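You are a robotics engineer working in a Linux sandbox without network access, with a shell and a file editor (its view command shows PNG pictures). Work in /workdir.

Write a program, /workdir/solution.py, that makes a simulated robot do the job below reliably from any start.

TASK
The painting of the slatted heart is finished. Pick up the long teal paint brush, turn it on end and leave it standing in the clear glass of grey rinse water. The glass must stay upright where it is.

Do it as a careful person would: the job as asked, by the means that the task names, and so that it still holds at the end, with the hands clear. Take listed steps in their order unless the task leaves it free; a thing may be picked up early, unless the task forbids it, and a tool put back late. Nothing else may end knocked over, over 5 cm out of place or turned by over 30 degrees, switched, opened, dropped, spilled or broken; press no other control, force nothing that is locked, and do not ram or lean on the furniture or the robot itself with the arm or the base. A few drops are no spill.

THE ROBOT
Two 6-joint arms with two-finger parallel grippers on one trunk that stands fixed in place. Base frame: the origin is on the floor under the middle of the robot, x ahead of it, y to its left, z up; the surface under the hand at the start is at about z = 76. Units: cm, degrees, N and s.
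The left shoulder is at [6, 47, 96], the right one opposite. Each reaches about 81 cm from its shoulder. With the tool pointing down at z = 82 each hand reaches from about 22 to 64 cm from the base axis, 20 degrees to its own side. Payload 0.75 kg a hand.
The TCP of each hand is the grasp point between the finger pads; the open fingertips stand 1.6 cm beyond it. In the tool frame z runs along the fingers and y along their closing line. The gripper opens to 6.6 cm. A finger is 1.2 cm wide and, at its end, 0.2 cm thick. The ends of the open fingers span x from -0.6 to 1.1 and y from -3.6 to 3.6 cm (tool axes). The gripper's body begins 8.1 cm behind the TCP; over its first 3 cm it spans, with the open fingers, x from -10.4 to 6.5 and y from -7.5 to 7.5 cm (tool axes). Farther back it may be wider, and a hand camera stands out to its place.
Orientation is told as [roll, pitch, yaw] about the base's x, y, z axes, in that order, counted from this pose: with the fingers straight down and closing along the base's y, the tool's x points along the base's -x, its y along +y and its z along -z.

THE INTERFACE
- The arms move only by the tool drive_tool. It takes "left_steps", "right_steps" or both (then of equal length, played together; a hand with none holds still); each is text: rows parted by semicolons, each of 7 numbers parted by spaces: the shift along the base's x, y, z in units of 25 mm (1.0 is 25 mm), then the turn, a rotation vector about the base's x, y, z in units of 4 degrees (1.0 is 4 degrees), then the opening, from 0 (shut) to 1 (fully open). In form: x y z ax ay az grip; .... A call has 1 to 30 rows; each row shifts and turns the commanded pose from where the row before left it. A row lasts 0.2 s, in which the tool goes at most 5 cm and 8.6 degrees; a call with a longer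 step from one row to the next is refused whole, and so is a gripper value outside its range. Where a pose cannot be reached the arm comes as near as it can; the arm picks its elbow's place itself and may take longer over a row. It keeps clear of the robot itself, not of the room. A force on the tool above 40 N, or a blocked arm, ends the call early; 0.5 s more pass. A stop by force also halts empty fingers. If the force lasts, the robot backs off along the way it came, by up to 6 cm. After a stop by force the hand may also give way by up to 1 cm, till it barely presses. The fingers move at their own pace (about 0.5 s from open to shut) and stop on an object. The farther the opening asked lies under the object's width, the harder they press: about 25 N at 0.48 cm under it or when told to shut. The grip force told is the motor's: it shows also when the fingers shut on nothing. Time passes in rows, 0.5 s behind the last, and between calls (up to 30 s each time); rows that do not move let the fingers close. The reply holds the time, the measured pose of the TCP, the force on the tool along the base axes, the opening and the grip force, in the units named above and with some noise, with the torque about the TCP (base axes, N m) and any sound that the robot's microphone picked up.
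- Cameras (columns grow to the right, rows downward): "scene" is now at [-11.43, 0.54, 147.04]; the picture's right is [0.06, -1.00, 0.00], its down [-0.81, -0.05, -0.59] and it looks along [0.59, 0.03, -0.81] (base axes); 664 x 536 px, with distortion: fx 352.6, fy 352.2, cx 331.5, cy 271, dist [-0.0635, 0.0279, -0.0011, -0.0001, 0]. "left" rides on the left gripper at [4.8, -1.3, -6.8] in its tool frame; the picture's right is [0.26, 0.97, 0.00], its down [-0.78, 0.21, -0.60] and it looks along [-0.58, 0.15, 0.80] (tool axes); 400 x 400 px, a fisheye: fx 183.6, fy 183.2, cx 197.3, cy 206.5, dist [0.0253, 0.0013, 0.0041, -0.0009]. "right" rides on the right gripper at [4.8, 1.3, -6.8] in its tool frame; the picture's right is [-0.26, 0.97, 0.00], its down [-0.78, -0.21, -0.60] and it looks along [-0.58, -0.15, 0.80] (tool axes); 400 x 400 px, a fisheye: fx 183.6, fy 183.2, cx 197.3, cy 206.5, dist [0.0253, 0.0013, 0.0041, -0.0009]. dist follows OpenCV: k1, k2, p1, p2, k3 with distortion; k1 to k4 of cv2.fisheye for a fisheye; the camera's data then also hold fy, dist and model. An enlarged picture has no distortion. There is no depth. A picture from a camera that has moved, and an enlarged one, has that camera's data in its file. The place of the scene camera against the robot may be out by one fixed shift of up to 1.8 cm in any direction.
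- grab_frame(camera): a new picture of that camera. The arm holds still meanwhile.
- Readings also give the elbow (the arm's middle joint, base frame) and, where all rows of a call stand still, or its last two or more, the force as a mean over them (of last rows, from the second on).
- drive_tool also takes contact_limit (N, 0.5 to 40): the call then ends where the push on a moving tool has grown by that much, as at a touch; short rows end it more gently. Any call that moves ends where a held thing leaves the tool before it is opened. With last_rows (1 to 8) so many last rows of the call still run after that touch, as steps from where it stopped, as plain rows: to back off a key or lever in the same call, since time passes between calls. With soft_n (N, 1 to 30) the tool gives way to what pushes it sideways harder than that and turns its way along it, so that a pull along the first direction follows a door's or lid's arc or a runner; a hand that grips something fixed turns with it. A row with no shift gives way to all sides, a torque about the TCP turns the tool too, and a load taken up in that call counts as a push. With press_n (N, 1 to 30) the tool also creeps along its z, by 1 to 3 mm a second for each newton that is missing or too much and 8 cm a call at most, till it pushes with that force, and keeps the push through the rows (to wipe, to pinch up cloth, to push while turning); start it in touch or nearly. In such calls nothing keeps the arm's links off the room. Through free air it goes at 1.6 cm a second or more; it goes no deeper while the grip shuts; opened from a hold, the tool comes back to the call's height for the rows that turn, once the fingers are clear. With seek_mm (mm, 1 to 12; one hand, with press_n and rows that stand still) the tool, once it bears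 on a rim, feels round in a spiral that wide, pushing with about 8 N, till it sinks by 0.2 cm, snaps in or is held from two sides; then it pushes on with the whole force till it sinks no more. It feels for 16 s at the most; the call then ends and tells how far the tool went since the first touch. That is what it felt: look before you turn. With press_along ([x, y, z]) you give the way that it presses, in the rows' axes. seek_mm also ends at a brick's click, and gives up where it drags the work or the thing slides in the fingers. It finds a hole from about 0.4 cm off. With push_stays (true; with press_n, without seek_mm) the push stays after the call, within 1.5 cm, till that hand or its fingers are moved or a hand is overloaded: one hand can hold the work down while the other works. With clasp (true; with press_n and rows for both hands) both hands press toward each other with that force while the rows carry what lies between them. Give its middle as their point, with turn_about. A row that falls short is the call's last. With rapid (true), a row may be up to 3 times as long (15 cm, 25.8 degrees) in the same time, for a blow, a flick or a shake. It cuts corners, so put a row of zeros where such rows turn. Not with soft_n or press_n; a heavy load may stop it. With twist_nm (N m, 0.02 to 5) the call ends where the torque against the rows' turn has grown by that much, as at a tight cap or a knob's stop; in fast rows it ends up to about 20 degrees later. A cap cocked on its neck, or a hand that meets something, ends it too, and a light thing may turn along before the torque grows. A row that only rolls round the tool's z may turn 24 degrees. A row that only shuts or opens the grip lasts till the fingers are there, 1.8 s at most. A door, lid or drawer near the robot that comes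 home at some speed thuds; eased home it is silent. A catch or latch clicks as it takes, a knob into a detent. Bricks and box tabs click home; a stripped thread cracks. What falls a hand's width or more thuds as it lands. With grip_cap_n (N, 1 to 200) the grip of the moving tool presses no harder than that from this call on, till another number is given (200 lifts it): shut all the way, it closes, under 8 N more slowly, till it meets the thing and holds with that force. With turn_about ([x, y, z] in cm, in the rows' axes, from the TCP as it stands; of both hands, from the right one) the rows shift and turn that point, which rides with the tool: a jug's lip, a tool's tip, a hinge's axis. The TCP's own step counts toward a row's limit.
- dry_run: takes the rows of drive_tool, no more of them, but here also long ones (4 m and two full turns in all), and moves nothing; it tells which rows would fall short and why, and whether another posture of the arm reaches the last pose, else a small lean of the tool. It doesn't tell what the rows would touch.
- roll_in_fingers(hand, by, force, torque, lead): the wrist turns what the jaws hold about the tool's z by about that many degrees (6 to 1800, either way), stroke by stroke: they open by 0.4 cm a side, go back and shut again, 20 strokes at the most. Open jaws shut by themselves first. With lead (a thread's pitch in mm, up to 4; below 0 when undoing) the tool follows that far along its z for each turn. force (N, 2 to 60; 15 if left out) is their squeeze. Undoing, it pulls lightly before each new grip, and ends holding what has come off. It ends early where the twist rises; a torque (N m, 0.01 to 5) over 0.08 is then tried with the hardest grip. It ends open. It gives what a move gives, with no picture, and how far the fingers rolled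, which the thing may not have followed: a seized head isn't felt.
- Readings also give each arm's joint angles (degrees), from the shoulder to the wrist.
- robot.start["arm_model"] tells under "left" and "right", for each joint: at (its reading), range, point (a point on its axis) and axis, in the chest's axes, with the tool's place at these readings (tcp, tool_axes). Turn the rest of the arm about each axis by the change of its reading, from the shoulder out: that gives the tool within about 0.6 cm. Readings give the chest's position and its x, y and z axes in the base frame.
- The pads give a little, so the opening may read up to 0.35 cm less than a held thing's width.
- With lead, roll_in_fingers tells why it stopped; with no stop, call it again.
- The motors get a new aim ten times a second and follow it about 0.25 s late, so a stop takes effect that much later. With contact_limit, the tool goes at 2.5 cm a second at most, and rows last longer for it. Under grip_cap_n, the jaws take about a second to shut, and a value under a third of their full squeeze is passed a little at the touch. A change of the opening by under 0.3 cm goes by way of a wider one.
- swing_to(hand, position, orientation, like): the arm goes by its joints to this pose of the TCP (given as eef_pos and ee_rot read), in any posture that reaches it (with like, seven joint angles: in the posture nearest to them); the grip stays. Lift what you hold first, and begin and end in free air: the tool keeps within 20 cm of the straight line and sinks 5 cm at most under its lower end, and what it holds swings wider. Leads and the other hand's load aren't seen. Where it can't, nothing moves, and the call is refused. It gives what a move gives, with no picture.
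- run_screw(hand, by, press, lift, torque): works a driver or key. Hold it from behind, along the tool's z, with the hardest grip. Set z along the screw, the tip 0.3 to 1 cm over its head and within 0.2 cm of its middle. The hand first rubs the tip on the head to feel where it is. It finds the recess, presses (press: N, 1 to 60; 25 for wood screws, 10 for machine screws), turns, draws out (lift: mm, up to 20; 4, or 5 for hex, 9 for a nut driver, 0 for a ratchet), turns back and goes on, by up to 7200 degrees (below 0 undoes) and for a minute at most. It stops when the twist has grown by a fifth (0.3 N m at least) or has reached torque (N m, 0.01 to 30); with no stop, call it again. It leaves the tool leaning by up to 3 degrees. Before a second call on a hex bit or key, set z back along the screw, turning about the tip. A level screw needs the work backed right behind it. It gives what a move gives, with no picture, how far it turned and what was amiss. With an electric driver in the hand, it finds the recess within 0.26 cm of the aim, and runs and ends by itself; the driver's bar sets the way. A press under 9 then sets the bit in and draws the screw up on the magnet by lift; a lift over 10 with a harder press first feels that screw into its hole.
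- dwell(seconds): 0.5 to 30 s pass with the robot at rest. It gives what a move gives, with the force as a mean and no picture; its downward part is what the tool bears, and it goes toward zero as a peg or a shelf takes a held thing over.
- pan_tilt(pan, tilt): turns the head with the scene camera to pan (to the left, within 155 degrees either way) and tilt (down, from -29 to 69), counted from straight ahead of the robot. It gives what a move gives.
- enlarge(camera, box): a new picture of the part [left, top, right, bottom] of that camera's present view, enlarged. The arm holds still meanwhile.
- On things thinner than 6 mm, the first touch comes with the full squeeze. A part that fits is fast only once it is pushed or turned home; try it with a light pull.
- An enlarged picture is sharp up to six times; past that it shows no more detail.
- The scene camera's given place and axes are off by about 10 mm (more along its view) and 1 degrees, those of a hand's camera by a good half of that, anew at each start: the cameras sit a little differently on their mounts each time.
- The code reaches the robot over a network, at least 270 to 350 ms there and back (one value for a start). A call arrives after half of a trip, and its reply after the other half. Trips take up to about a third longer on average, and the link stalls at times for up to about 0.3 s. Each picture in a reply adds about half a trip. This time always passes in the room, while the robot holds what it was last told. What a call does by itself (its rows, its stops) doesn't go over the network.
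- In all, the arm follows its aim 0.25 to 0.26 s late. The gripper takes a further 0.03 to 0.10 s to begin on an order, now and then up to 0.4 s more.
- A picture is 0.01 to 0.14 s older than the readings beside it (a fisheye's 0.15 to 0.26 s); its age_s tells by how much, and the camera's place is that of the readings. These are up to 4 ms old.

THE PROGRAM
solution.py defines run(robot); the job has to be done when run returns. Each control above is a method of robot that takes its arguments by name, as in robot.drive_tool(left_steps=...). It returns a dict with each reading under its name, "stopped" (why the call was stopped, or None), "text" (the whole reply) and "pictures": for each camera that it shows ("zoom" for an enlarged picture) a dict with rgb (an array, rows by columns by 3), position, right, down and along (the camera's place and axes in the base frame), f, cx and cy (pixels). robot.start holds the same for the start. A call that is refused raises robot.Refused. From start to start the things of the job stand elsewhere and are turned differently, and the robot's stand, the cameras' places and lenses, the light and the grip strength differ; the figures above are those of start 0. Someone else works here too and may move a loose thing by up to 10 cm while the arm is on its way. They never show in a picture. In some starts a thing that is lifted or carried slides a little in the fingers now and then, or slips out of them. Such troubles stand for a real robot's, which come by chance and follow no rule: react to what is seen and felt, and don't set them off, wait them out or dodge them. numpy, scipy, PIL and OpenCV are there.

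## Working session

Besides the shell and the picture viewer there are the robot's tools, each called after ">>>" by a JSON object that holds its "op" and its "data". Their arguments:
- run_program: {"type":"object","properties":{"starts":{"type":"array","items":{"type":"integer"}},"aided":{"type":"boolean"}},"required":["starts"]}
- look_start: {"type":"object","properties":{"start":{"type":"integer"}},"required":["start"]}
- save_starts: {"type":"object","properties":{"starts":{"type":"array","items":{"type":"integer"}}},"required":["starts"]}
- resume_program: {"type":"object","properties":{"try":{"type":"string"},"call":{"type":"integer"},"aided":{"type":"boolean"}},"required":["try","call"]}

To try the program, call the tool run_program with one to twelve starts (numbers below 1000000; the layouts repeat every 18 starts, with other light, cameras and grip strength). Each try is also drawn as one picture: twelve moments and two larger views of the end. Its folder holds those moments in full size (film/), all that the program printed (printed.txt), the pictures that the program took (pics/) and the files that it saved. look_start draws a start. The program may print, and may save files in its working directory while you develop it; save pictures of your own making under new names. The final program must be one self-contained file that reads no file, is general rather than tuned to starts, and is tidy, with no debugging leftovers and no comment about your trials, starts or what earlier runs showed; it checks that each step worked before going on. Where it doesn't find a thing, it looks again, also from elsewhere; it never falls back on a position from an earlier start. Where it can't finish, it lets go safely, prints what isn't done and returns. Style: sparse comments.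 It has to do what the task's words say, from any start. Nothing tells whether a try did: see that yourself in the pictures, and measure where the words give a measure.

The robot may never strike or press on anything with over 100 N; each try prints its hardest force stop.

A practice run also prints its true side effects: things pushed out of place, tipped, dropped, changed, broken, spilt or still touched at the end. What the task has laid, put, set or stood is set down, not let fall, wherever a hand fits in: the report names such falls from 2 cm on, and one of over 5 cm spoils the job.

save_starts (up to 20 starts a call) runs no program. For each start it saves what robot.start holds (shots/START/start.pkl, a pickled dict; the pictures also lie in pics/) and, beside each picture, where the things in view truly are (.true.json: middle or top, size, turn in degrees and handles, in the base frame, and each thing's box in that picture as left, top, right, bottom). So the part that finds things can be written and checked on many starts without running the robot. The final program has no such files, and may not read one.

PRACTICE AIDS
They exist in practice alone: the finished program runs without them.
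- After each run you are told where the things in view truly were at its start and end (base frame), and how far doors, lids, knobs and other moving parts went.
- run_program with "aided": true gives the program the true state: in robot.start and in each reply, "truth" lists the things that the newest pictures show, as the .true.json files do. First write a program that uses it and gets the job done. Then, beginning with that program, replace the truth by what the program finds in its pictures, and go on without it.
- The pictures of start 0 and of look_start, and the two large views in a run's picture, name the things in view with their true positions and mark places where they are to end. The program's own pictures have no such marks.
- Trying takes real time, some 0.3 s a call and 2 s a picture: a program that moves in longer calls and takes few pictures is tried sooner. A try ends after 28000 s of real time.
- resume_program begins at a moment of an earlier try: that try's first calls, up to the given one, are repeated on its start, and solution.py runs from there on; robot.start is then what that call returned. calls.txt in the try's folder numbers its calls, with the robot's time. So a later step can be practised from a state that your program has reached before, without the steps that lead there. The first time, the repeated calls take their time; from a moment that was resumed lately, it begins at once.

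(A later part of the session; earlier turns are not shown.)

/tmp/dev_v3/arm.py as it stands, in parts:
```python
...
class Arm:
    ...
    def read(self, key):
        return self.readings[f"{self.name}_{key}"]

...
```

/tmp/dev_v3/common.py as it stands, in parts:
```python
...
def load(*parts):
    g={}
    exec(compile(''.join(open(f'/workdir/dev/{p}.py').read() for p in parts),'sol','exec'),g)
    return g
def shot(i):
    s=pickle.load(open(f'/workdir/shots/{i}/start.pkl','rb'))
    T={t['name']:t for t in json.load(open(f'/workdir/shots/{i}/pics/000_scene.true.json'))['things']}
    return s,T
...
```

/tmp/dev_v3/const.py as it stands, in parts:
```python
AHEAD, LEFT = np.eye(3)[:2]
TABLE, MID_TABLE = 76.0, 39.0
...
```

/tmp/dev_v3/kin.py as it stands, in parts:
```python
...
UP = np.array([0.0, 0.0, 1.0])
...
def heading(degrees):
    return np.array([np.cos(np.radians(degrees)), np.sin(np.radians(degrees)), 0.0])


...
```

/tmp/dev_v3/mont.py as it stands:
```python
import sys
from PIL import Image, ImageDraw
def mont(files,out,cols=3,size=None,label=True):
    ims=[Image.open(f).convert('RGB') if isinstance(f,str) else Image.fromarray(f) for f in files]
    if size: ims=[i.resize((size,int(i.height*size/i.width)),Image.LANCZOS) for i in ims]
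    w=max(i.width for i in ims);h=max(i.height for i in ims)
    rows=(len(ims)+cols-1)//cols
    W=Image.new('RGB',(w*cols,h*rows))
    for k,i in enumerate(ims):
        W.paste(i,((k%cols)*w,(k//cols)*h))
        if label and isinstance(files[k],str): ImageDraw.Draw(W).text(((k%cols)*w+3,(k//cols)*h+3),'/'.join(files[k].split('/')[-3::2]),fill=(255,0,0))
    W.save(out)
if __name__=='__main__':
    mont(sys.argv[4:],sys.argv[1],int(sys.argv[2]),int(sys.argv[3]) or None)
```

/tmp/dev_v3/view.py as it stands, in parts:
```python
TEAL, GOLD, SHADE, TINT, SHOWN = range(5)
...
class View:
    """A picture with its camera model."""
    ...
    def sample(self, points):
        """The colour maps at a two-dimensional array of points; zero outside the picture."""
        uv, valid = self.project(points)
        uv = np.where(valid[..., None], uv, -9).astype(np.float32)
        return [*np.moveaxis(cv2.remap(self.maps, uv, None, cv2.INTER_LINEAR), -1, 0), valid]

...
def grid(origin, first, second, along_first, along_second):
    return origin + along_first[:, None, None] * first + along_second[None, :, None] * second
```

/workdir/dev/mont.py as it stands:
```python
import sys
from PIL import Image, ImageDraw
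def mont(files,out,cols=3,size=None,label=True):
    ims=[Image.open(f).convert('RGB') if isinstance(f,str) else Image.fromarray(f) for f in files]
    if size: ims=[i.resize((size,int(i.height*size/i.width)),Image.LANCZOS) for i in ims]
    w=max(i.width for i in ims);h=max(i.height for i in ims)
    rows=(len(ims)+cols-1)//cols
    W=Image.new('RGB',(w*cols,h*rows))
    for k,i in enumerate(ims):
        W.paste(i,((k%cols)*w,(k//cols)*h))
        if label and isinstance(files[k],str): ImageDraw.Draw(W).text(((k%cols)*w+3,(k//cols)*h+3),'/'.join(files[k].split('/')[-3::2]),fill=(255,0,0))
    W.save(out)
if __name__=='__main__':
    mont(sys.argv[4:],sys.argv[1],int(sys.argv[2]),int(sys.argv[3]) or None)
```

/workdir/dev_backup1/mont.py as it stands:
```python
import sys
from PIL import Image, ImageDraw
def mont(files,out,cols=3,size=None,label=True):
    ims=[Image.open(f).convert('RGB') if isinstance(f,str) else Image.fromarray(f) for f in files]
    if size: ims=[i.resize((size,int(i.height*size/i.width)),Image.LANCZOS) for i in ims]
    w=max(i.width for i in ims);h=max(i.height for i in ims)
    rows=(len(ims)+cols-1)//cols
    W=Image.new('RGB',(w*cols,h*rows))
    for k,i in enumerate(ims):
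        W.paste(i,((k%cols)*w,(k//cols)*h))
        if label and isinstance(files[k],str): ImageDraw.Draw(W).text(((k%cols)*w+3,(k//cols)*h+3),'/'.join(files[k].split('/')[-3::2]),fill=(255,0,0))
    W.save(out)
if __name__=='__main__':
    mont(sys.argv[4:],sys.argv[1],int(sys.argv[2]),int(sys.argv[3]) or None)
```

```bash
cd /workdir && cut -c1-200 runs/047_start2/log.txt | sed -n 50,160p; ls runs/047_start2/pics | grep png | tr '\n' ' '; echo; ls runs/047_start5/pics | grep scene.png| tr '\n' ' '; ls runs/047_start9/pics | grep scene.png| tr '\n' ' '
```

```text
[41 76s] travel right rise 10 room [5.0, 5.0, 5.0, 5.0, -1.1] [[39, -19, 109], [39, -18, 111], [36, -17, 109], [31, -15, 104], [24, -14, 96]] [  62.08    5.65  102.71   -0.04   71.63 -117.97]
[42 81s]    mv right [ 23.59 -14.11  96.65] lag [ 0.09 -0.11  0.8 ] [-1.  1.  0.] F [1.1, 1.5, 6.2] w 0.63 20.7 [62, 6, 101, 0, 74, -118] 
[43 83s]    mv right [ 23.33 -14.03  85.85] lag [-0.08 -0.14  0.8 ] [-1.  1.  0.] F [0.4, 2.7, 6.6] w 0.63 21.1 [62, 14, 112, 0, 54, -118] 
[44 85s]    mv right [ 23.33 -14.06  85.73] lag [-0.08 -0.17  0.68] [-1.  1.  0.] F [-0.3, 0.7, 0.7] w 1.64 0.0 [62, 14, 112, 0, 54, -118] 
[45 86s]    mv right [ 23.33 -14.06  85.73] lag [-0.08 -0.17  0.68] [-1.  1.  0.] F [-0.4, 1.7, 0.6] w 3.33 0.1 [62, 14, 112, 0, 54, -118] 
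[46 89s]    mv right [ 23.3  -13.67 104.82] lag [-0.11  0.22 -1.18] [-3.  2.  0.] F [0.7, 0.9, -8.9] w 3.33 0.2 [62, 5, 86, 0, 91, -118] 
[47 89s] forced prop ([27.2, -13.3, 80.1], [75.6, 84.6], 0.0)
[48 91s]    mv right [ 23.31 -13.66 104.96] lag [-0.1   0.23 -1.04] [-3.  2.  0.] F [0.6, 1.4, -7.6] w 3.33 0.1 [62, 5, 86, 0, 91, -118] 
[49 92s]    mv right [ 23.32 -13.66 104.98] lag [-0.09  0.23 -1.02] [-3.  2.  0.] F [1.0, 2.5, 3.2] w 6.62 0.0 [62, 5, 86, 0, 91, -118] 
[49 92s] travel right rise 0 room [5.0, 5.0, 5.0, 5.0, 5.0] [[25, -19, 106], [27, -24, 106], [29, -30, 106], [31, -35, 106], [33, -40, 106]] [ 14.52 -15.14 106.18   0.01  89.01  14.46]
[50 100s]    mv right [ 33.02 -39.81 105.9 ] lag [ 0.02  0.19 -0.1 ] [0. 1. 1.] F [12.0, 4.1, 5.6] w 6.62 0.1 [14, -15, 106, 1, 89, 14] 
[51 100s]   table view 3 (array([ 27.65, -14.59,  76.4 ]), 4, 15.9) None
[51 100s] survey brush [ 27.65 -14.59  76.4 ] 4 15.9 glass [39.22 11.93 85.1 ] ([27.2, -13.3, 80.1], 0.0) [40.0, 12.7, 80.6]
[51 100s] plan ('right', Grip(pitch=0, roll=0, length=13), np.True_) 3.4
[51 100s] travel right rise 0 room [5.0, 5.0, 5.0, 5.0, 5.0] [[32, -35, 103], [31, -30, 100], [29, -25, 97], [28, -20, 94], [27, -15, 92]] [  57.51   10.29  105.04   -0.04   64.65 -126.92]
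[52 110s]    mv right [ 26.72 -16.74  92.87] lag [-0.34 -0.4   0.28] [-2.  2. -1.] F [-6.5, -10.9, -0.8] w 4.61 0.1 [55, 8, 105, 0, 69, -117] 
[53 111s]    mv right [ 26.32 -15.21  91.97] lag [-0.29 -0.54  0.32] [-2.  1. -0.] F [-5.7, -11.0, 0.2] w 4.61 0.0 [57, 10, 104, 0, 68, -127] 
[54 111s] hand look [ 26.7  -13.65  76.4 ] -1.4 score 13.2 True lateral -1.61 ([27.2, -13.3, 80.1], 0.0)
[55 114s]    mv right [ 25.76 -13.18  84.06] lag [-0.17 -0.1   0.73] [-1.  1.  0.] F [1.7, 2.2, 6.1] w 3.99 0.0 [60, 19, 109, 0, 51, -119] 
[56 115s]    mv right [ 25.6  -13.41  83.53] lag [-0.22  0.11  0.61] [-1.  1.  0.] F [-0.4, 0.7, 3.3] w 3.99 0.0 [60, 19, 110, 0, 51, -119] 
[57 115s] hand look [ 27.3  -13.53  76.4 ] -1.2 score 12.5 True lateral 0.09 ([27.2, -13.3, 80.1], 0.0)
[58 116s]    mv right [ 26.05 -13.53  80.05] lag [-0.42  0.09  0.61] [-1.  1. -0.] F [1.0, 1.9, 6.1] w 3.31 0.0 [59, 24, 110, 0, 46, -119] 
[59 118s]    mv right [ 26.11 -13.62  78.62] lag [-0.36  0.    0.52] [-1.  1. -0.] F [0.7, 2.3, 7.1] w 3.31 0.1 [59, 26, 111, 0, 43, -119] 
[60 119s]    mv right [ 26.09 -13.64  78.23] lag [-0.38 -0.02  0.48] [-1.  1. -0.] F [0.8, 1.4, 5.5] w 3.31 0.0 [59, 26, 111, 0, 43, -119] 
[61 121s]    mv right [ 26.1  -13.69  77.84] lag [-0.37 -0.07  0.44] [-1.  1. -0.] F [-0.6, -1.1, 5.6] w 3.31 0.0 [59, 27, 111, 0, 42, -119] 
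[62 122s]    mv right [ 26.11 -13.67  77.51] lag [-0.36 -0.05  0.46] [-1.  1. -0.] F [-1.0, 0.9, 5.7] w 3.31 0.0 [59, 27, 111, 0, 42, -119] 
[63 123s]    mv right [ 26.14 -13.67  77.17] lag [-0.33 -0.05  0.47] [-1.  1. -0.] F [-1.8, -0.1, 6.3] w 3.31 0.0 [59, 28, 111, 0, 41, -119] 
[64 124s]    mv right [ 26.13 -13.69  76.87] lag [-0.34 -0.07  0.52] [-1.  1. -0.] F [-0.9, -0.1, 6.4] w 3.31 0.1 [59, 28, 111, 0, 41, -119] 
[65 126s]    mv right [ 26.13 -13.72  76.44] lag [-0.34 -0.1   0.44] [-1.  1. -0.] F [-1.1, -1.1, 6.1] w 3.31 0.1 [59, 29, 111, 0, 40, -119] 
[66 127s]    mv right [ 26.13 -13.72  76.06] lag [-0.34 -0.1   0.41] [-1.  1. -0.] F [-1.6, -2.7, 6.2] w 3.31 0.1 [59, 30, 111, 0, 40, -119] 
[67 128s]    mv right [ 26.15 -13.7   75.74] lag [-0.32 -0.08  0.44] [-1.  1. -0.] F [-0.1, -1.2, 6.9] w 3.31 0.0 [59, 30, 111, 0, 39, -119] 
[68 130s]    mv right [ 26.15 -13.71  75.39] lag [-0.32 -0.09  0.44] [-1.  1. -0.] F [0.6, -0.1, 5.3] w 3.31 0.0 [59, 30, 111, 0, 39, -119] 
[69 131s]    mv right [ 26.15 -13.71  75.08] lag [-0.32 -0.09  0.48] [-1.  1. -0.] F [0.0, 1.5, 6.4] w 3.31 0.1 [59, 31, 111, 0, 38, -119] 
[70 132s]    mv right [ 26.12 -13.76  74.62] lag [-0.35 -0.14  0.37] [-1.  1. -0.] F [-1.5, -1.1, 5.8] w 3.31 0.1 [59, 32, 111, 0, 38, -119] 
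[71 133s]    mv right [ 26.13 -13.78  74.41] lag [-0.34 -0.16  0.51] [-1.  1. -0.] F [-3.4, -4.0, 8.6] w 3.31 0.1 [59, 32, 111, 0, 37, -119] 
[72 134s]    mv right [ 26.12 -13.74  74.32] lag [-0.35 -0.12  0.77] [-1.  1.  0.] F [-4.3, -5.2, 11.7] w 3.31 0.1 [59, 32, 111, 0, 37, -120] 
[73 136s]    mv right [ 26.06 -13.79  74.33] lag [-0.41 -0.17  0.18] [-1.  1. -0.] F [-0.8, -3.3, 1.8] w 3.31 0.0 [59, 32, 111, 0, 37, -120] 
[74 136s] hand look [ 29.2  -10.45  76.4 ] -18.8 score 11.2 False lateral -4.18 ([27.3, -13.3, 80.2], 0.0)
[75 137s]    mv right [ 26.06 -13.79  74.34] lag [-0.41 -0.17  0.19] [-1.  1. -0.] F [-1.7, -2.8, 3.2] w 3.31 0.1 [59, 32, 111, 0, 37, -120] 
[76 141s]    mv right [ 26.36 -13.47 104.71] lag [-0.11  0.15 -1.29] [-3.  2. -0.] F [-0.6, 1.9, -7.5] w 3.31 0.0 [59, 8, 82, 0, 92, -120] 
[77 143s]    mv right [ 26.37 -13.46 104.86] lag [-0.1   0.16 -1.14] [-3.  2. -0.] F [0.0, 0.1, -1.0] w 6.6 0.0 [59, 8, 82, 0, 92, -120] 
[77 143s] travel right rise 0 room [5.0, 5.0, 5.0, 5.0, 5.0] [[28, -19, 106], [29, -24, 106], [31, -29, 106], [32, -35, 106], [33, -40, 106]] [ 14.52 -15.14 106.18   0.01  89.01  14.46]
[78 150s]    mv right [ 33.11 -39.76 105.96] lag [ 0.11  0.24 -0.04] [0. 1. 0.] F [12.2, 4.2, 6.4] w 6.6 0.0 [14, -14, 106, 1, 90, 14] 
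[79 150s]   table view 4 (array([ 27.53, -13.18,  76.4 ]), 5, 15.9) None
[79 150s] survey brush [ 27.53 -13.18  76.4 ] 5 15.9 glass [38.86 13.25 85.1 ] ([27.3, -13.3, 80.0], 0.0) [40.0, 12.7, 80.6]
[79 150s] plan ('right', Grip(pitch=-12, roll=0, length=15.5), np.True_) 3.9
[79 150s] travel right rise 0 room [5.0, 5.0, 5.0, 5.0, 5.0] [[31, -35, 103], [30, -29, 100], [28, -24, 97], [26, -19, 94], [24, -13, 92]] [  56.56   14.55   99.84    9.78   73.32 -131.74]
[80 162s]    mv right [ 25.   -16.44  93.54] lag [-0.18 -0.37  0.5 ] [-2.  1. -0.] F [-7.6, -11.4, 1.3] w 4.6 0.0 [53, 11, 101, 9, 78, -116] 
[81 163s]    mv right [ 24.06 -13.82  92.02] lag [-0.2  -0.37  0.4 ] [-2.  1. -0.] F [-7.3, -11.6, -0.1] w 4.6 0.0 [56, 15, 99, 10, 76, -131] 
[82 163s] hand look [ 26.98 -13.64  76.4 ] 0.5 score 10.6 True lateral -0.22 ([27.3, -13.3, 80.0], 0.0)
[83 165s]    mv right [ 23.85 -13.28  84.29] lag [-0.04  0.02  0.75] [-1.  1.  0.] F [1.6, 1.9, 5.0] w 3.97 0.2 [57, 21, 107, 11, 59, -131] 
[84 166s]    mv right [ 23.51 -13.61  83.9 ] lag [-0.23  0.07  0.72] [-1.  1.  1.] F [2.2, 2.9, 6.3] w 3.97 0.0 [57, 21, 108, 12, 59, -130] 
[85 166s] hand look [ 26.98 -13.21  76.4 ] -1.4 score 9.2 False lateral -0.49 ([27.3, -13.3, 80.0], 0.0)
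[86 168s]    mv right [ 23.64 -13.37  80.35] lag [-0.28 -0.18  0.74] [-1.  1.  0.] F [-1.0, -3.7, 5.4] w 3.28 0.0 [57, 26, 108, 12, 54, -129] 
[87 170s]    mv right [ 23.74 -13.19  78.72] lag [-0.18  0.    0.64] [-1.  1.  0.] F [1.2, 2.1, 6.3] w 3.28 0.0 [57, 28, 108, 13, 52, -130] 
[88 171s]    mv right [ 23.7  -13.23  78.39] lag [-0.22 -0.04  0.66] [-1.  1.  0.] F [-0.3, -2.4, 5.6] w 3.28 0.1 [57, 28, 108, 13, 52, -130] 
[89 173s]    mv right [ 23.72 -13.2   78.06] lag [-0.2  -0.01  0.68] [-1.  1.  0.] F [0.8, 0.2, 5.0] w 3.28 0.0 [57, 29, 108, 13, 51, -130] 
[90 174s]    mv right [ 23.72 -13.2   77.71] lag [-0.2  -0.01  0.68] [-1.  1.  0.] F [0.4, -1.4, 5.4] w 3.28 0.1 [57, 29, 108, 13, 50, -130] 
[91 175s]    mv right [ 23.73 -13.17  77.37] lag [-0.19  0.02  0.69] [-1.  1.  0.] F [2.8, 1.6, 6.5] w 3.28 0.1 [57, 30, 108, 13, 50, -130] 
[92 176s]    mv right [ 23.75 -13.19  76.96] lag [-0.17  0.    0.63] [-1.  1.  0.] F [0.8, 1.9, 5.7] w 3.28 0.1 [57, 30, 108, 13, 49, -130] 
[93 178s]    mv right [ 23.7  -13.24  76.52] lag [-0.22 -0.05  0.54] [-1.  1.  0.] F [-1.3, -2.3, 5.4] w 3.28 0.1 [57, 31, 108, 14, 49, -131] 
[94 179s]    mv right [ 23.69 -13.23  76.18] lag [-0.23 -0.04  0.55] [-1.  1.  0.] F [-0.1, -1.5, 5.9] w 3.28 0.0 [57, 32, 108, 14, 48, -131] 
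[95 180s]    mv right [ 23.67 -13.25  75.81] lag [-0.25 -0.06  0.53] [-1.  1.  0.] F [0.4, -2.0, 5.3] w 3.28 0.1 [57, 32, 108, 14, 48, -131] 
[96 181s]    mv right [ 23.64 -13.31  75.45] lag [-0.28 -0.12  0.52] [-2.  1.  0.] F [-2.8, -2.5, 7.1] w 3.28 0.0 [57, 33, 108, 14, 48, -131] 
[97 183s]    mv right [ 23.64 -13.3   75.1 ] lag [-0.28 -0.11  0.52] [-2.  1.  0.] F [-1.7, -4.1, 5.7] w 3.28 0.1 [57, 33, 108, 14, 47, -131] 
[98 184s]    mv right [ 23.67 -13.28  74.85] lag [-0.25 -0.09  0.62] [-1.  1.  0.] F [-1.5, -1.0, 7.0] w 3.28 0.1 [57, 33, 108, 14, 47, -132] 
[99 185s]    mv right [ 23.65 -13.33  74.43] lag [-0.27 -0.14  0.55] [-1.  1.  0.] F [-2.1, -3.9, 6.9] w 3.28 0.0 [57, 34, 108, 14, 46, -132] 
[100 186s]    mv right [ 23.7  -13.26  74.33] lag [-0.22 -0.07  0.8 ] [-1.  1.  0.] F [-0.8, -3.2, 10.6] w 3.28 0.0 [57, 34, 108, 14, 46, -132] 
[101 188s]    mv right [ 23.71 -13.2   74.23] lag [-0.21 -0.01  1.05] [-1.  1.  0.] F [-3.3, -6.8, 14.9] w 3.28 0.2 [57, 34, 108, 14, 45, -132] 
[102 189s]    mv right [ 23.71 -13.2   74.24] lag [-0.21 -0.01  0.46] [-1.  1.  0.] F [-2.4, -5.2, 6.5] w 3.28 0.0 [57, 34, 108, 14, 46, -132] 
[103 189s] hand look [11.53 -6.59 76.4 ] -16.9 score 8.9 False lateral -2.84 ([27.3, -13.2, 80.0], 0.0)
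[104 191s]    mv right [ 23.72 -13.2   74.25] lag [-0.2  -0.01  0.47] [-1.  1.  0.] F [-1.6, -2.8, 6.3] w 3.28 0.1 [57, 34, 108, 14, 46, -132] 
[105 195s]    mv right [ 23.73 -13.   104.75] lag [-0.19  0.19 -1.25] [-3.  2.  0.] F [0.4, 1.0, -8.7] w 3.28 0.1 [57, 10, 80, 10, 98, -120] 
[106 196s]    mv right [ 23.74 -12.99 104.86] lag [-0.18  0.2  -1.14] [-3.  2.  0.] F [-0.3, -0.6, -1.0] w 6.59 0.0 [57, 10, 80, 10, 98, -120] 
[106 196s] travel right rise 0 room [5.0, 5.0, 5.0, 5.0, 5.0] [[26, -18, 106], [28, -24, 106], [30, -29, 106], [31, -35, 106], [33, -40, 106]] [ 14.52 -15.14 106.18   0.01  89.01  14.46]
[107 203s]    mv right [ 33.05 -39.72 105.92] lag [ 0.05  0.28 -0.08] [0. 1. 0.] F [12.1, 3.8, 6.1] w 6.59 0.0 [15, -14, 106, 1, 89, 14] 
[108 203s]   table view 5 (array([ 26.84, -13.02,  76.4 ]), 5, 15.9) None
[108 203s] survey brush [ 26.84 -13.02  76.4 ] 5 15.9 glass [38.31 13.52 85.1 ] ([27.3, -13.4, 80.1], 0.0) [40.0, 12.7, 80.6]
[108 203s] plan ('right', Grip(pitch=0, roll=7, length=13), np.True_) 4.2
[108 203s] travel right rise 0 room [5.0, 5.0, 5.0, 5.0, 5.0] [[32, -35, 103], [30, -29, 100], [29, -24, 97], [27, -19, 94], [26, -13, 92]] [  57.44    8.43  107.98    4.96   58.1  -129.82]
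[109 214s]    mv right [ 26.28 -16.21  93.39] lag [-0.29 -0.31  0.34] [-1.  2. -0.] F [-6.7, -10.0, 0.0] w 4.6 0.1 [54, 5, 109, 5, 64, -115] 
[110 216s]    mv right [ 25.58 -13.67  91.92] lag [-0.23 -0.41  0.28] [-2.  1. -0.] F [-5.9, -11.4, -0.9] w 4.6 0.2 [57, 9, 107, 5, 61, -129] 
[111 216s] hand look [ 26.89 -13.8   76.4 ] -0.0 score 13.6 True lateral 0.24 ([27.3, -13.4, 80.1], 0.0)
[112 218s]    mv right [ 25.83 -13.59  84.25] lag [-0.23 -0.05  0.71] [-1.  1.  0.] F [1.4, 1.8, 6.4] w 3.99 0.0 [57, 15, 115, 6, 44, -127] 
[113 219s]    mv right [ 25.73 -13.79  83.77] lag [-0.34  0.11  0.65] [-1.  1.  0.] F [-0.5, 1.6, 6.1] w 3.99 0.1 [57, 16, 116, 6, 43, -127] 
[114 219s] hand look [ 27.28 -13.18  76.4 ] -2.6 score 12.6 True lateral -0.52 ([27.3, -13.4, 80.1], 0.0)
[115 221s]    mv right [ 26.   -13.81  80.01] lag [-0.56 -0.42  0.44] [-2.  1.  1.] F [-6.3, -9.0, 5.4] w 3.29 0.0 [57, 21, 115, 5, 38, -124] 
[116 222s]    mv right [ 26.29 -13.31  80.06] lag [-0.49 -0.44  0.28] [-2.  1.  0.] F [-6.7, -9.2, 4.2] w 3.29 0.1 [57, 22, 115, 6, 37, -125] 
[117 224s]    mv right [ 26.49 -13.15  79.09] lag [-0.29 -0.28  0.45] [-1.  1.  0.] F [-4.4, -5.8, 6.1] w 3.29 0.0 [57, 23, 115, 6, 36, -125] 
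[118 225s]    mv right [ 26.54 -13.05  78.85] lag [-0.24 -0.18  0.56] [-1.  1.  0.] F [-0.6, -3.2, 7.0] w 3.29 0.0 [57, 24, 115, 6, 35, -125] 
[119 227s]    mv right [ 26.54 -13.05  78.52] lag [-0.24 -0.18  0.58] [-1.  1.  0.] F [-1.8, -3.5, 6.9] w 3.29 0.0 [57, 24, 115, 6, 34, -125] 
[120 228s]    mv right [ 26.58 -12.98  78.23] lag [-0.2  -0.11  0.64] [-1.  1.  0.] F [-1.5, -1.4, 5.8] w 3.29 0.1 [57, 24, 115, 6, 34, -125] 
[121 229s]    mv right [ 26.59 -13.02  77.94] lag [-0.19 -0.15  0.7 ] [-1.  1.  0.] F [-1.4, -1.6, 5.1] w 3.29 0.1 [57, 25, 115, 6, 34, -125] 
[122 230s]    mv right [ 26.6  -12.99  77.5 ] lag [-0.18 -0.12  0.61] [-1.  1.  0.] F [-1.5, -2.2, 5.7] w 3.29 0.0 [57, 26, 115, 6, 33, -125] 
[123 232s]    mv right [ 26.62 -12.97  77.13] lag [-0.16 -0.1   0.59] [-1.  1.  0.] F [-2.5, -1.6, 5.4] w 3.29 0.1 [57, 26, 115, 7, 32, -125] 
[124 233s]    mv right [ 26.59 -12.98  76.77] lag [-0.19 -0.11  0.58] [-1.  1.  0.] F [-1.8, -1.8, 6.2] w 3.29 0.1 [57, 27, 115, 7, 32, -125] 
[125 234s]    mv right [ 26.62 -13.01  76.41] lag [-0.16 -0.14  0.57] [-1.  1.  0.] F [-1.2, -2.5, 6.5] w 3.29 0.1 [57, 27, 115, 7, 31, -125] 
[126 236s]    mv right [ 26.61 -13.03  76.09] lag [-0.17 -0.16  0.6 ] [-1.  1.  0.] F [-2.1, -4.0, 5.8] w 3.29 0.1 [57, 28, 115, 7, 31, -126] 
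[127 237s]    mv right [ 26.59 -12.98  75.7 ] lag [-0.19 -0.11  0.56] [-1.  1.  0.] F [-1.7, -2.3, 5.5] w 3.29 0.1 [57, 28, 115, 7, 30, -126] 
[128 238s]    mv right [ 26.59 -13.02  75.28] lag [-0.19 -0.15  0.49] [-1.  1.  0.] F [-2.1, -3.5, 6.9] w 3.29 0.0 [57, 29, 115, 7, 30, -126] 
[129 240s]    mv right [ 26.6  -12.95  75.05] lag [-0.18 -0.08  0.61] [-1.  1.  0.] F [-1.1, -0.9, 5.2] w 3.29 0.1 [57, 29, 115, 7, 29, -126] 
[130 241s]    mv right [ 26.61 -12.97  74.73] lag [-0.17 -0.1   0.64] [-1.  1. -0.] F [-0.7, -1.4, 6.0] w 3.29 0.2 [57, 30, 115, 8, 28, -126] 
[131 242s]    mv right [ 26.6  -12.96  74.58] lag [-0.18 -0.09  0.84] [-1.  1. -0.] F [-1.8, -3.7, 8.5] w 3.29 0.0 [57, 30, 115, 8, 28, -126] 
[132 243s]    mv right [ 26.59 -12.95  74.56] lag [-0.19 -0.08  1.17] [-1.  1. -0.] F [-3.3, -4.1, 9.0] w 3.29 0.1 [57, 30, 115, 8, 28, -126] 
[133 244s]    mv right [ 26.59 -12.94  74.55] lag [ 0.    0.01 -0.01] [0. 0. 0.] F [-3.3, -4.7, 10.0] w 3.29 0.2 [57, 30, 115, 8, 28, -126] 
[134 248s]    mv right [ 26.67 -12.64 104.26] lag [ 0.08  0.31 -1.74] [-2.  1.  0.] F [1.0, 2.4, -7.8] w 3.29 0.1 [57, 5, 88, 4, 83, -120] 
[135 250s]    mv right [ 26.65 -12.64 104.33] lag [ 0.06  0.31 -1.67] [-2.  1.  0.] F [0.7, 2.5, 1.8] w 6.61 0.1 [57, 5, 88, 4, 83, -120] 
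000_left.png 000_right.png 000_scene.png 005_scene.png 009_right.png 012_right.png 022_right.png 030_scene.png 033_right.png 036_right.png 046_right.png 059_scene.png 064_scene.png 068_right.png 071_right.png 091_right.png 098_scene.png 102_right.png 105_right.png 125_right.png 131_scene.png 135_right.png 138_right.png 
000_scene.png 005_scene.png 034_scene.png 039_scene.png 099_scene.png 103_scene.png 000_scene.png 005_scene.png 037_scene.png 043_scene.png 091_scene.png 098_scene.png 102_scene.png 
```

```bash
cd /workdir && python3 - <<'E'
import glob,re,numpy as np
Z=[];W=[]
for f in sorted(glob.glob('runs/*/log.txt')):
    L=open(f).read().splitlines(); grip=None; looks=0
    for i,l in enumerate(L):
        m=re.search(r"plan \('(\w+)', Grip\(pitch=(-?\d+), roll=(-?\d+), length=([\d.]+)",l)
        if m: grip=tuple(map(float,m.groups()[1:])); looks=0
        if 'hand look' in l:
            looks+=1
            if looks==3 and grip and 'mv' in L[i-1]:
                z=float(re.search(r"mv \w+ \[\s*\S+\s+\S+\s+([\d.]+)",L[i-1]).group(1))
                if grip[:2]==(0,0): Z.append((z-77.6,f))
                for k in L[i+1:i+4]:
                    m=re.search(r"w ([\d.]+) ([\d.]+)",k)
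                    if m and float(m.group(2))>9: W.append((grip[2],float(m.group(1)))); break
z=np.array([a for a,_ in Z]); print(len(z),np.percentile(z,[0,1,5,25,50,75,95,100]).round(2)); print(sorted(Z)[:6])
W=np.array(W)
for l in sorted(set(W[:,0])): print(l,(W[:,0]==l).sum(),np.percentile(W[W[:,0]==l,1],[0,5,50,95,100]))
E
R=runs/047_start2/pics; python3 dev/mont.py /tmp/m2.png 4 450 $R/064_scene.png $R/068_right.png $R/071_right.png $R/091_right.png
```

```text
118 [-3.27 -0.28 -0.19 -0.08  0.05  0.13  0.38  0.93]
[(-3.269999999999996, 'runs/047_start2/log.txt'), (-0.28000000000000114, 'runs/031_start17/log.txt'), (-0.2599999999999909, 'runs/028_start71/log.txt'), (-0.21999999999999886, 'runs/025_start17/log.txt'), (-0.20999999999999375, 'runs/025_start17/log.txt'), (-0.18999999999999773, 'runs/025_start17/log.txt')]
10.5 2 [0.81  0.811 0.82  0.829 0.83 ]
13.0 7 [0.65  0.656 0.7   0.758 0.77 ]
15.5 121 [0.   0.58 0.65 0.73 0.91]
18.0 3 [0.31  0.335 0.56  0.569 0.57 ]
20.0 3 [0.    0.002 0.02  0.452 0.5  ]
```

View /tmp/m2.png

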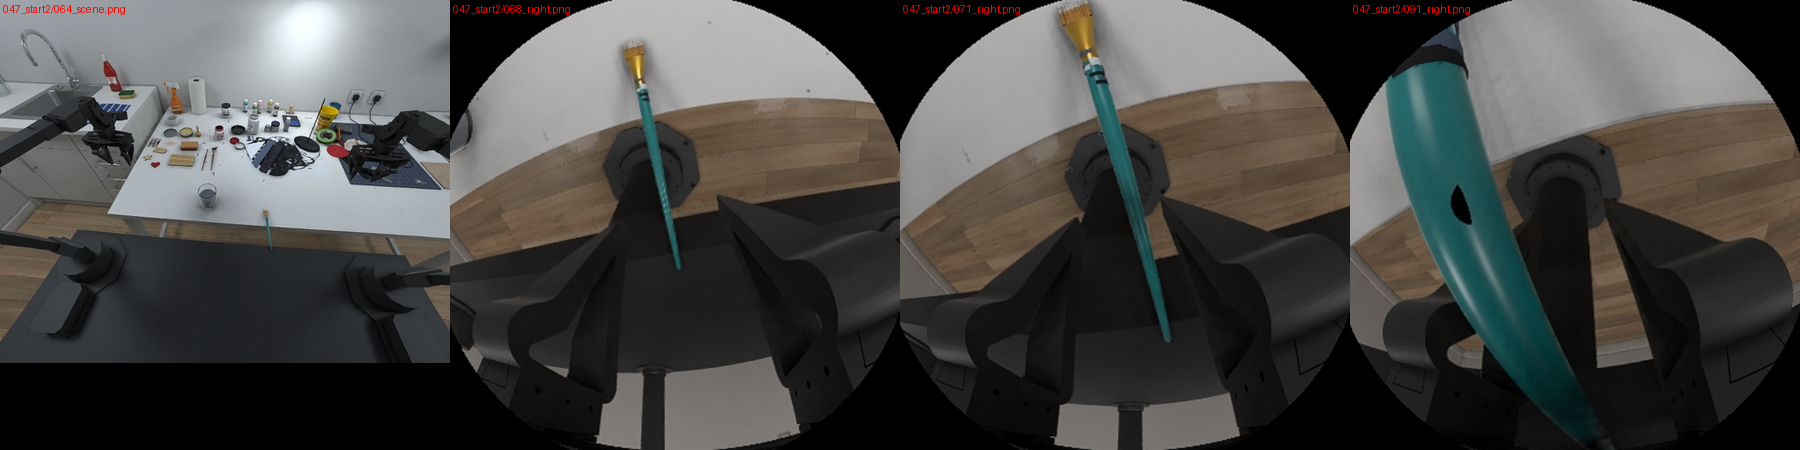

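```bash
cd /workdir && cat dev/common.py && cat > /tmp/edge.py <<'E'
import sys; sys.path.insert(0,'/workdir/dev')
from common import *
import numpy as np
g=load('kin','const','view','see'); globals().update(g)
np.set_printoptions(precision=1,suppress=True,linewidth=200)
for i in range(18):
    s,T=shot(i); v=View(s['pictures']['scene'])
    xs=np.arange(15,60,0.25); ys=np.arange(-24,25,8.)
    m=v.sample(grid(TABLE*UP,AHEAD,LEFT,xs,ys))
    white=(m[SHADE]>0.5)&(m[TINT]<0.1)
    e=[xs[np.argmax(np.convolve(w,np.ones(12),'valid')>=12)] for w in white.T]
    B=T['teal flat brush']; u=heading(B['yaw'])
    print(i,np.array(e),'brush',B['centre'][0],'ends',round(B['centre'][0]+11.95*u[0],1),round(B['centre'][0]-11.95*u[0],1),'glass',T['rinse glass']['centre'][:2],{k:t['centre'][:2] for k,t in T.items() if 'small w' in k or 'fine' in k})
E
python3 /tmp/edge.py
```

```text
import json,pickle,glob,time,sys
from PIL import Image
def load(*parts):
    g={}
    exec(compile(''.join(open(f'/workdir/dev/{p}.py').read() for p in parts),'sol','exec'),g)
    return g
def shot(i):
    s=pickle.load(open(f'/workdir/shots/{i}/start.pkl','rb'))
    T={t['name']:t for t in json.load(open(f'/workdir/shots/{i}/pics/000_scene.true.json'))['things']}
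    return s,T
def runpic(path):
    import numpy as np
    p=json.load(open(path[:-4]+'.json')); p['rgb']=np.array(Image.open(path).convert('RGB')); return p
0 [31.2 31.2 31.2 31.5 31.8 31.8 22.8] brush 50.6 ends 50.2 51.0 glass [45.7, 16.6] {}
1 [30.5 30.5 30.5 30.5 30.2 30.2 30.2] brush 38.0 ends 29.0 47.0 glass [41.2, 13.2] {}
2 [32. 32. 32. 32. 32. 32. 32.] brush 42.7 ends 54.6 30.8 glass [40.0, 12.7] {}
3 [19.2 19.5 19.5 19.5 19.5 19.5 19.5] brush 37.0 ends 31.8 42.2 glass [40.3, 10.6] {'fine brush': [59.9, 9.1], 'small wooden heart': [52.9, 36.0]}
4 [20.  20.2 20.5 20.8 20.8 21.  21.2] brush 32.5 ends 35.6 29.4 glass [32.6, 19.9] {'fine brush': [59.9, 9.1]}
5 [25.5 25.8 30.2 26.  26.  26.  26. ] brush 33.8 ends 44.5 23.1 glass [37.3, 8.2] {}
6 [24.5 24.8 24.8 25.  25.2 25.2 25.2] brush 34.5 ends 41.0 28.0 glass [32.5, 8.2] {}
7 [27.5 27.5 27.5 27.5 27.5 27.5 27.2] brush 32.0 ends 28.7 35.3 glass [43.9, 12.9] {'small wooden heart': [57.9, 31.0], 'fine brush': [64.9, 4.1]}
8 [25.5 25.8 25.8 26.  26.  26.2 26.2] brush 32.9 ends 37.4 28.4 glass [42.9, 8.5] {}
9 [24.2 24.2 24.5 24.5 24.5 24.5 24.8] brush 34.3 ends 44.8 23.8 glass [52.0, 31.6] {'small wooden heart': [57.9, 51.0]}
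10 [27.5 27.5 27.2 27.2 27.2 27.  27. ] brush 46.2 ends 43.9 48.5 glass [33.9, 7.8] {}
11 [18.5 18.5 18.5 18.5 18.5 18.5 18.5] brush 30.1 ends 31.3 28.9 glass [40.7, 10.3] {'small wooden heart': [52.9, 26.0], 'fine brush': [59.9, -0.9]}
12 [20.5 20.8 21.  21.  21.2 21.5 21.5] brush 44.1 ends 44.1 44.1 glass [41.7, 11.1] {'small wooden heart': [52.9, 36.0], 'fine brush': [59.9, 9.0]}
13 [27.8 24.5 24.5 24.8 24.8 24.8 24.8] brush 33.9 ends 43.6 24.2 glass [37.8, 8.9] {'fine brush': [64.9, 14.0]}
14 [28.5 28.5 28.5 28.8 28.8 28.8 29. ] brush 52.0 ends 51.8 52.2 glass [43.2, 2.2] {}
15 [26.5 26.2 26.2 26.  26.  25.8 25.8] brush 37.0 ends 35.1 38.9 glass [43.6, 11.1] {}
16 [22.2 22.2 22.2 22.2 22.5 22.2 22.2] brush 36.4 ends 28.7 44.1 glass [23.4, 10.2] {'fine brush': [59.9, 9.0], 'small wooden heart': [52.9, 36.0]}
17 [20.5 20.8 20.8 20.8 21.  21.  21.2] brush 31.7 ends 35.8 27.6 glass [35.5, 29.5] {}
```

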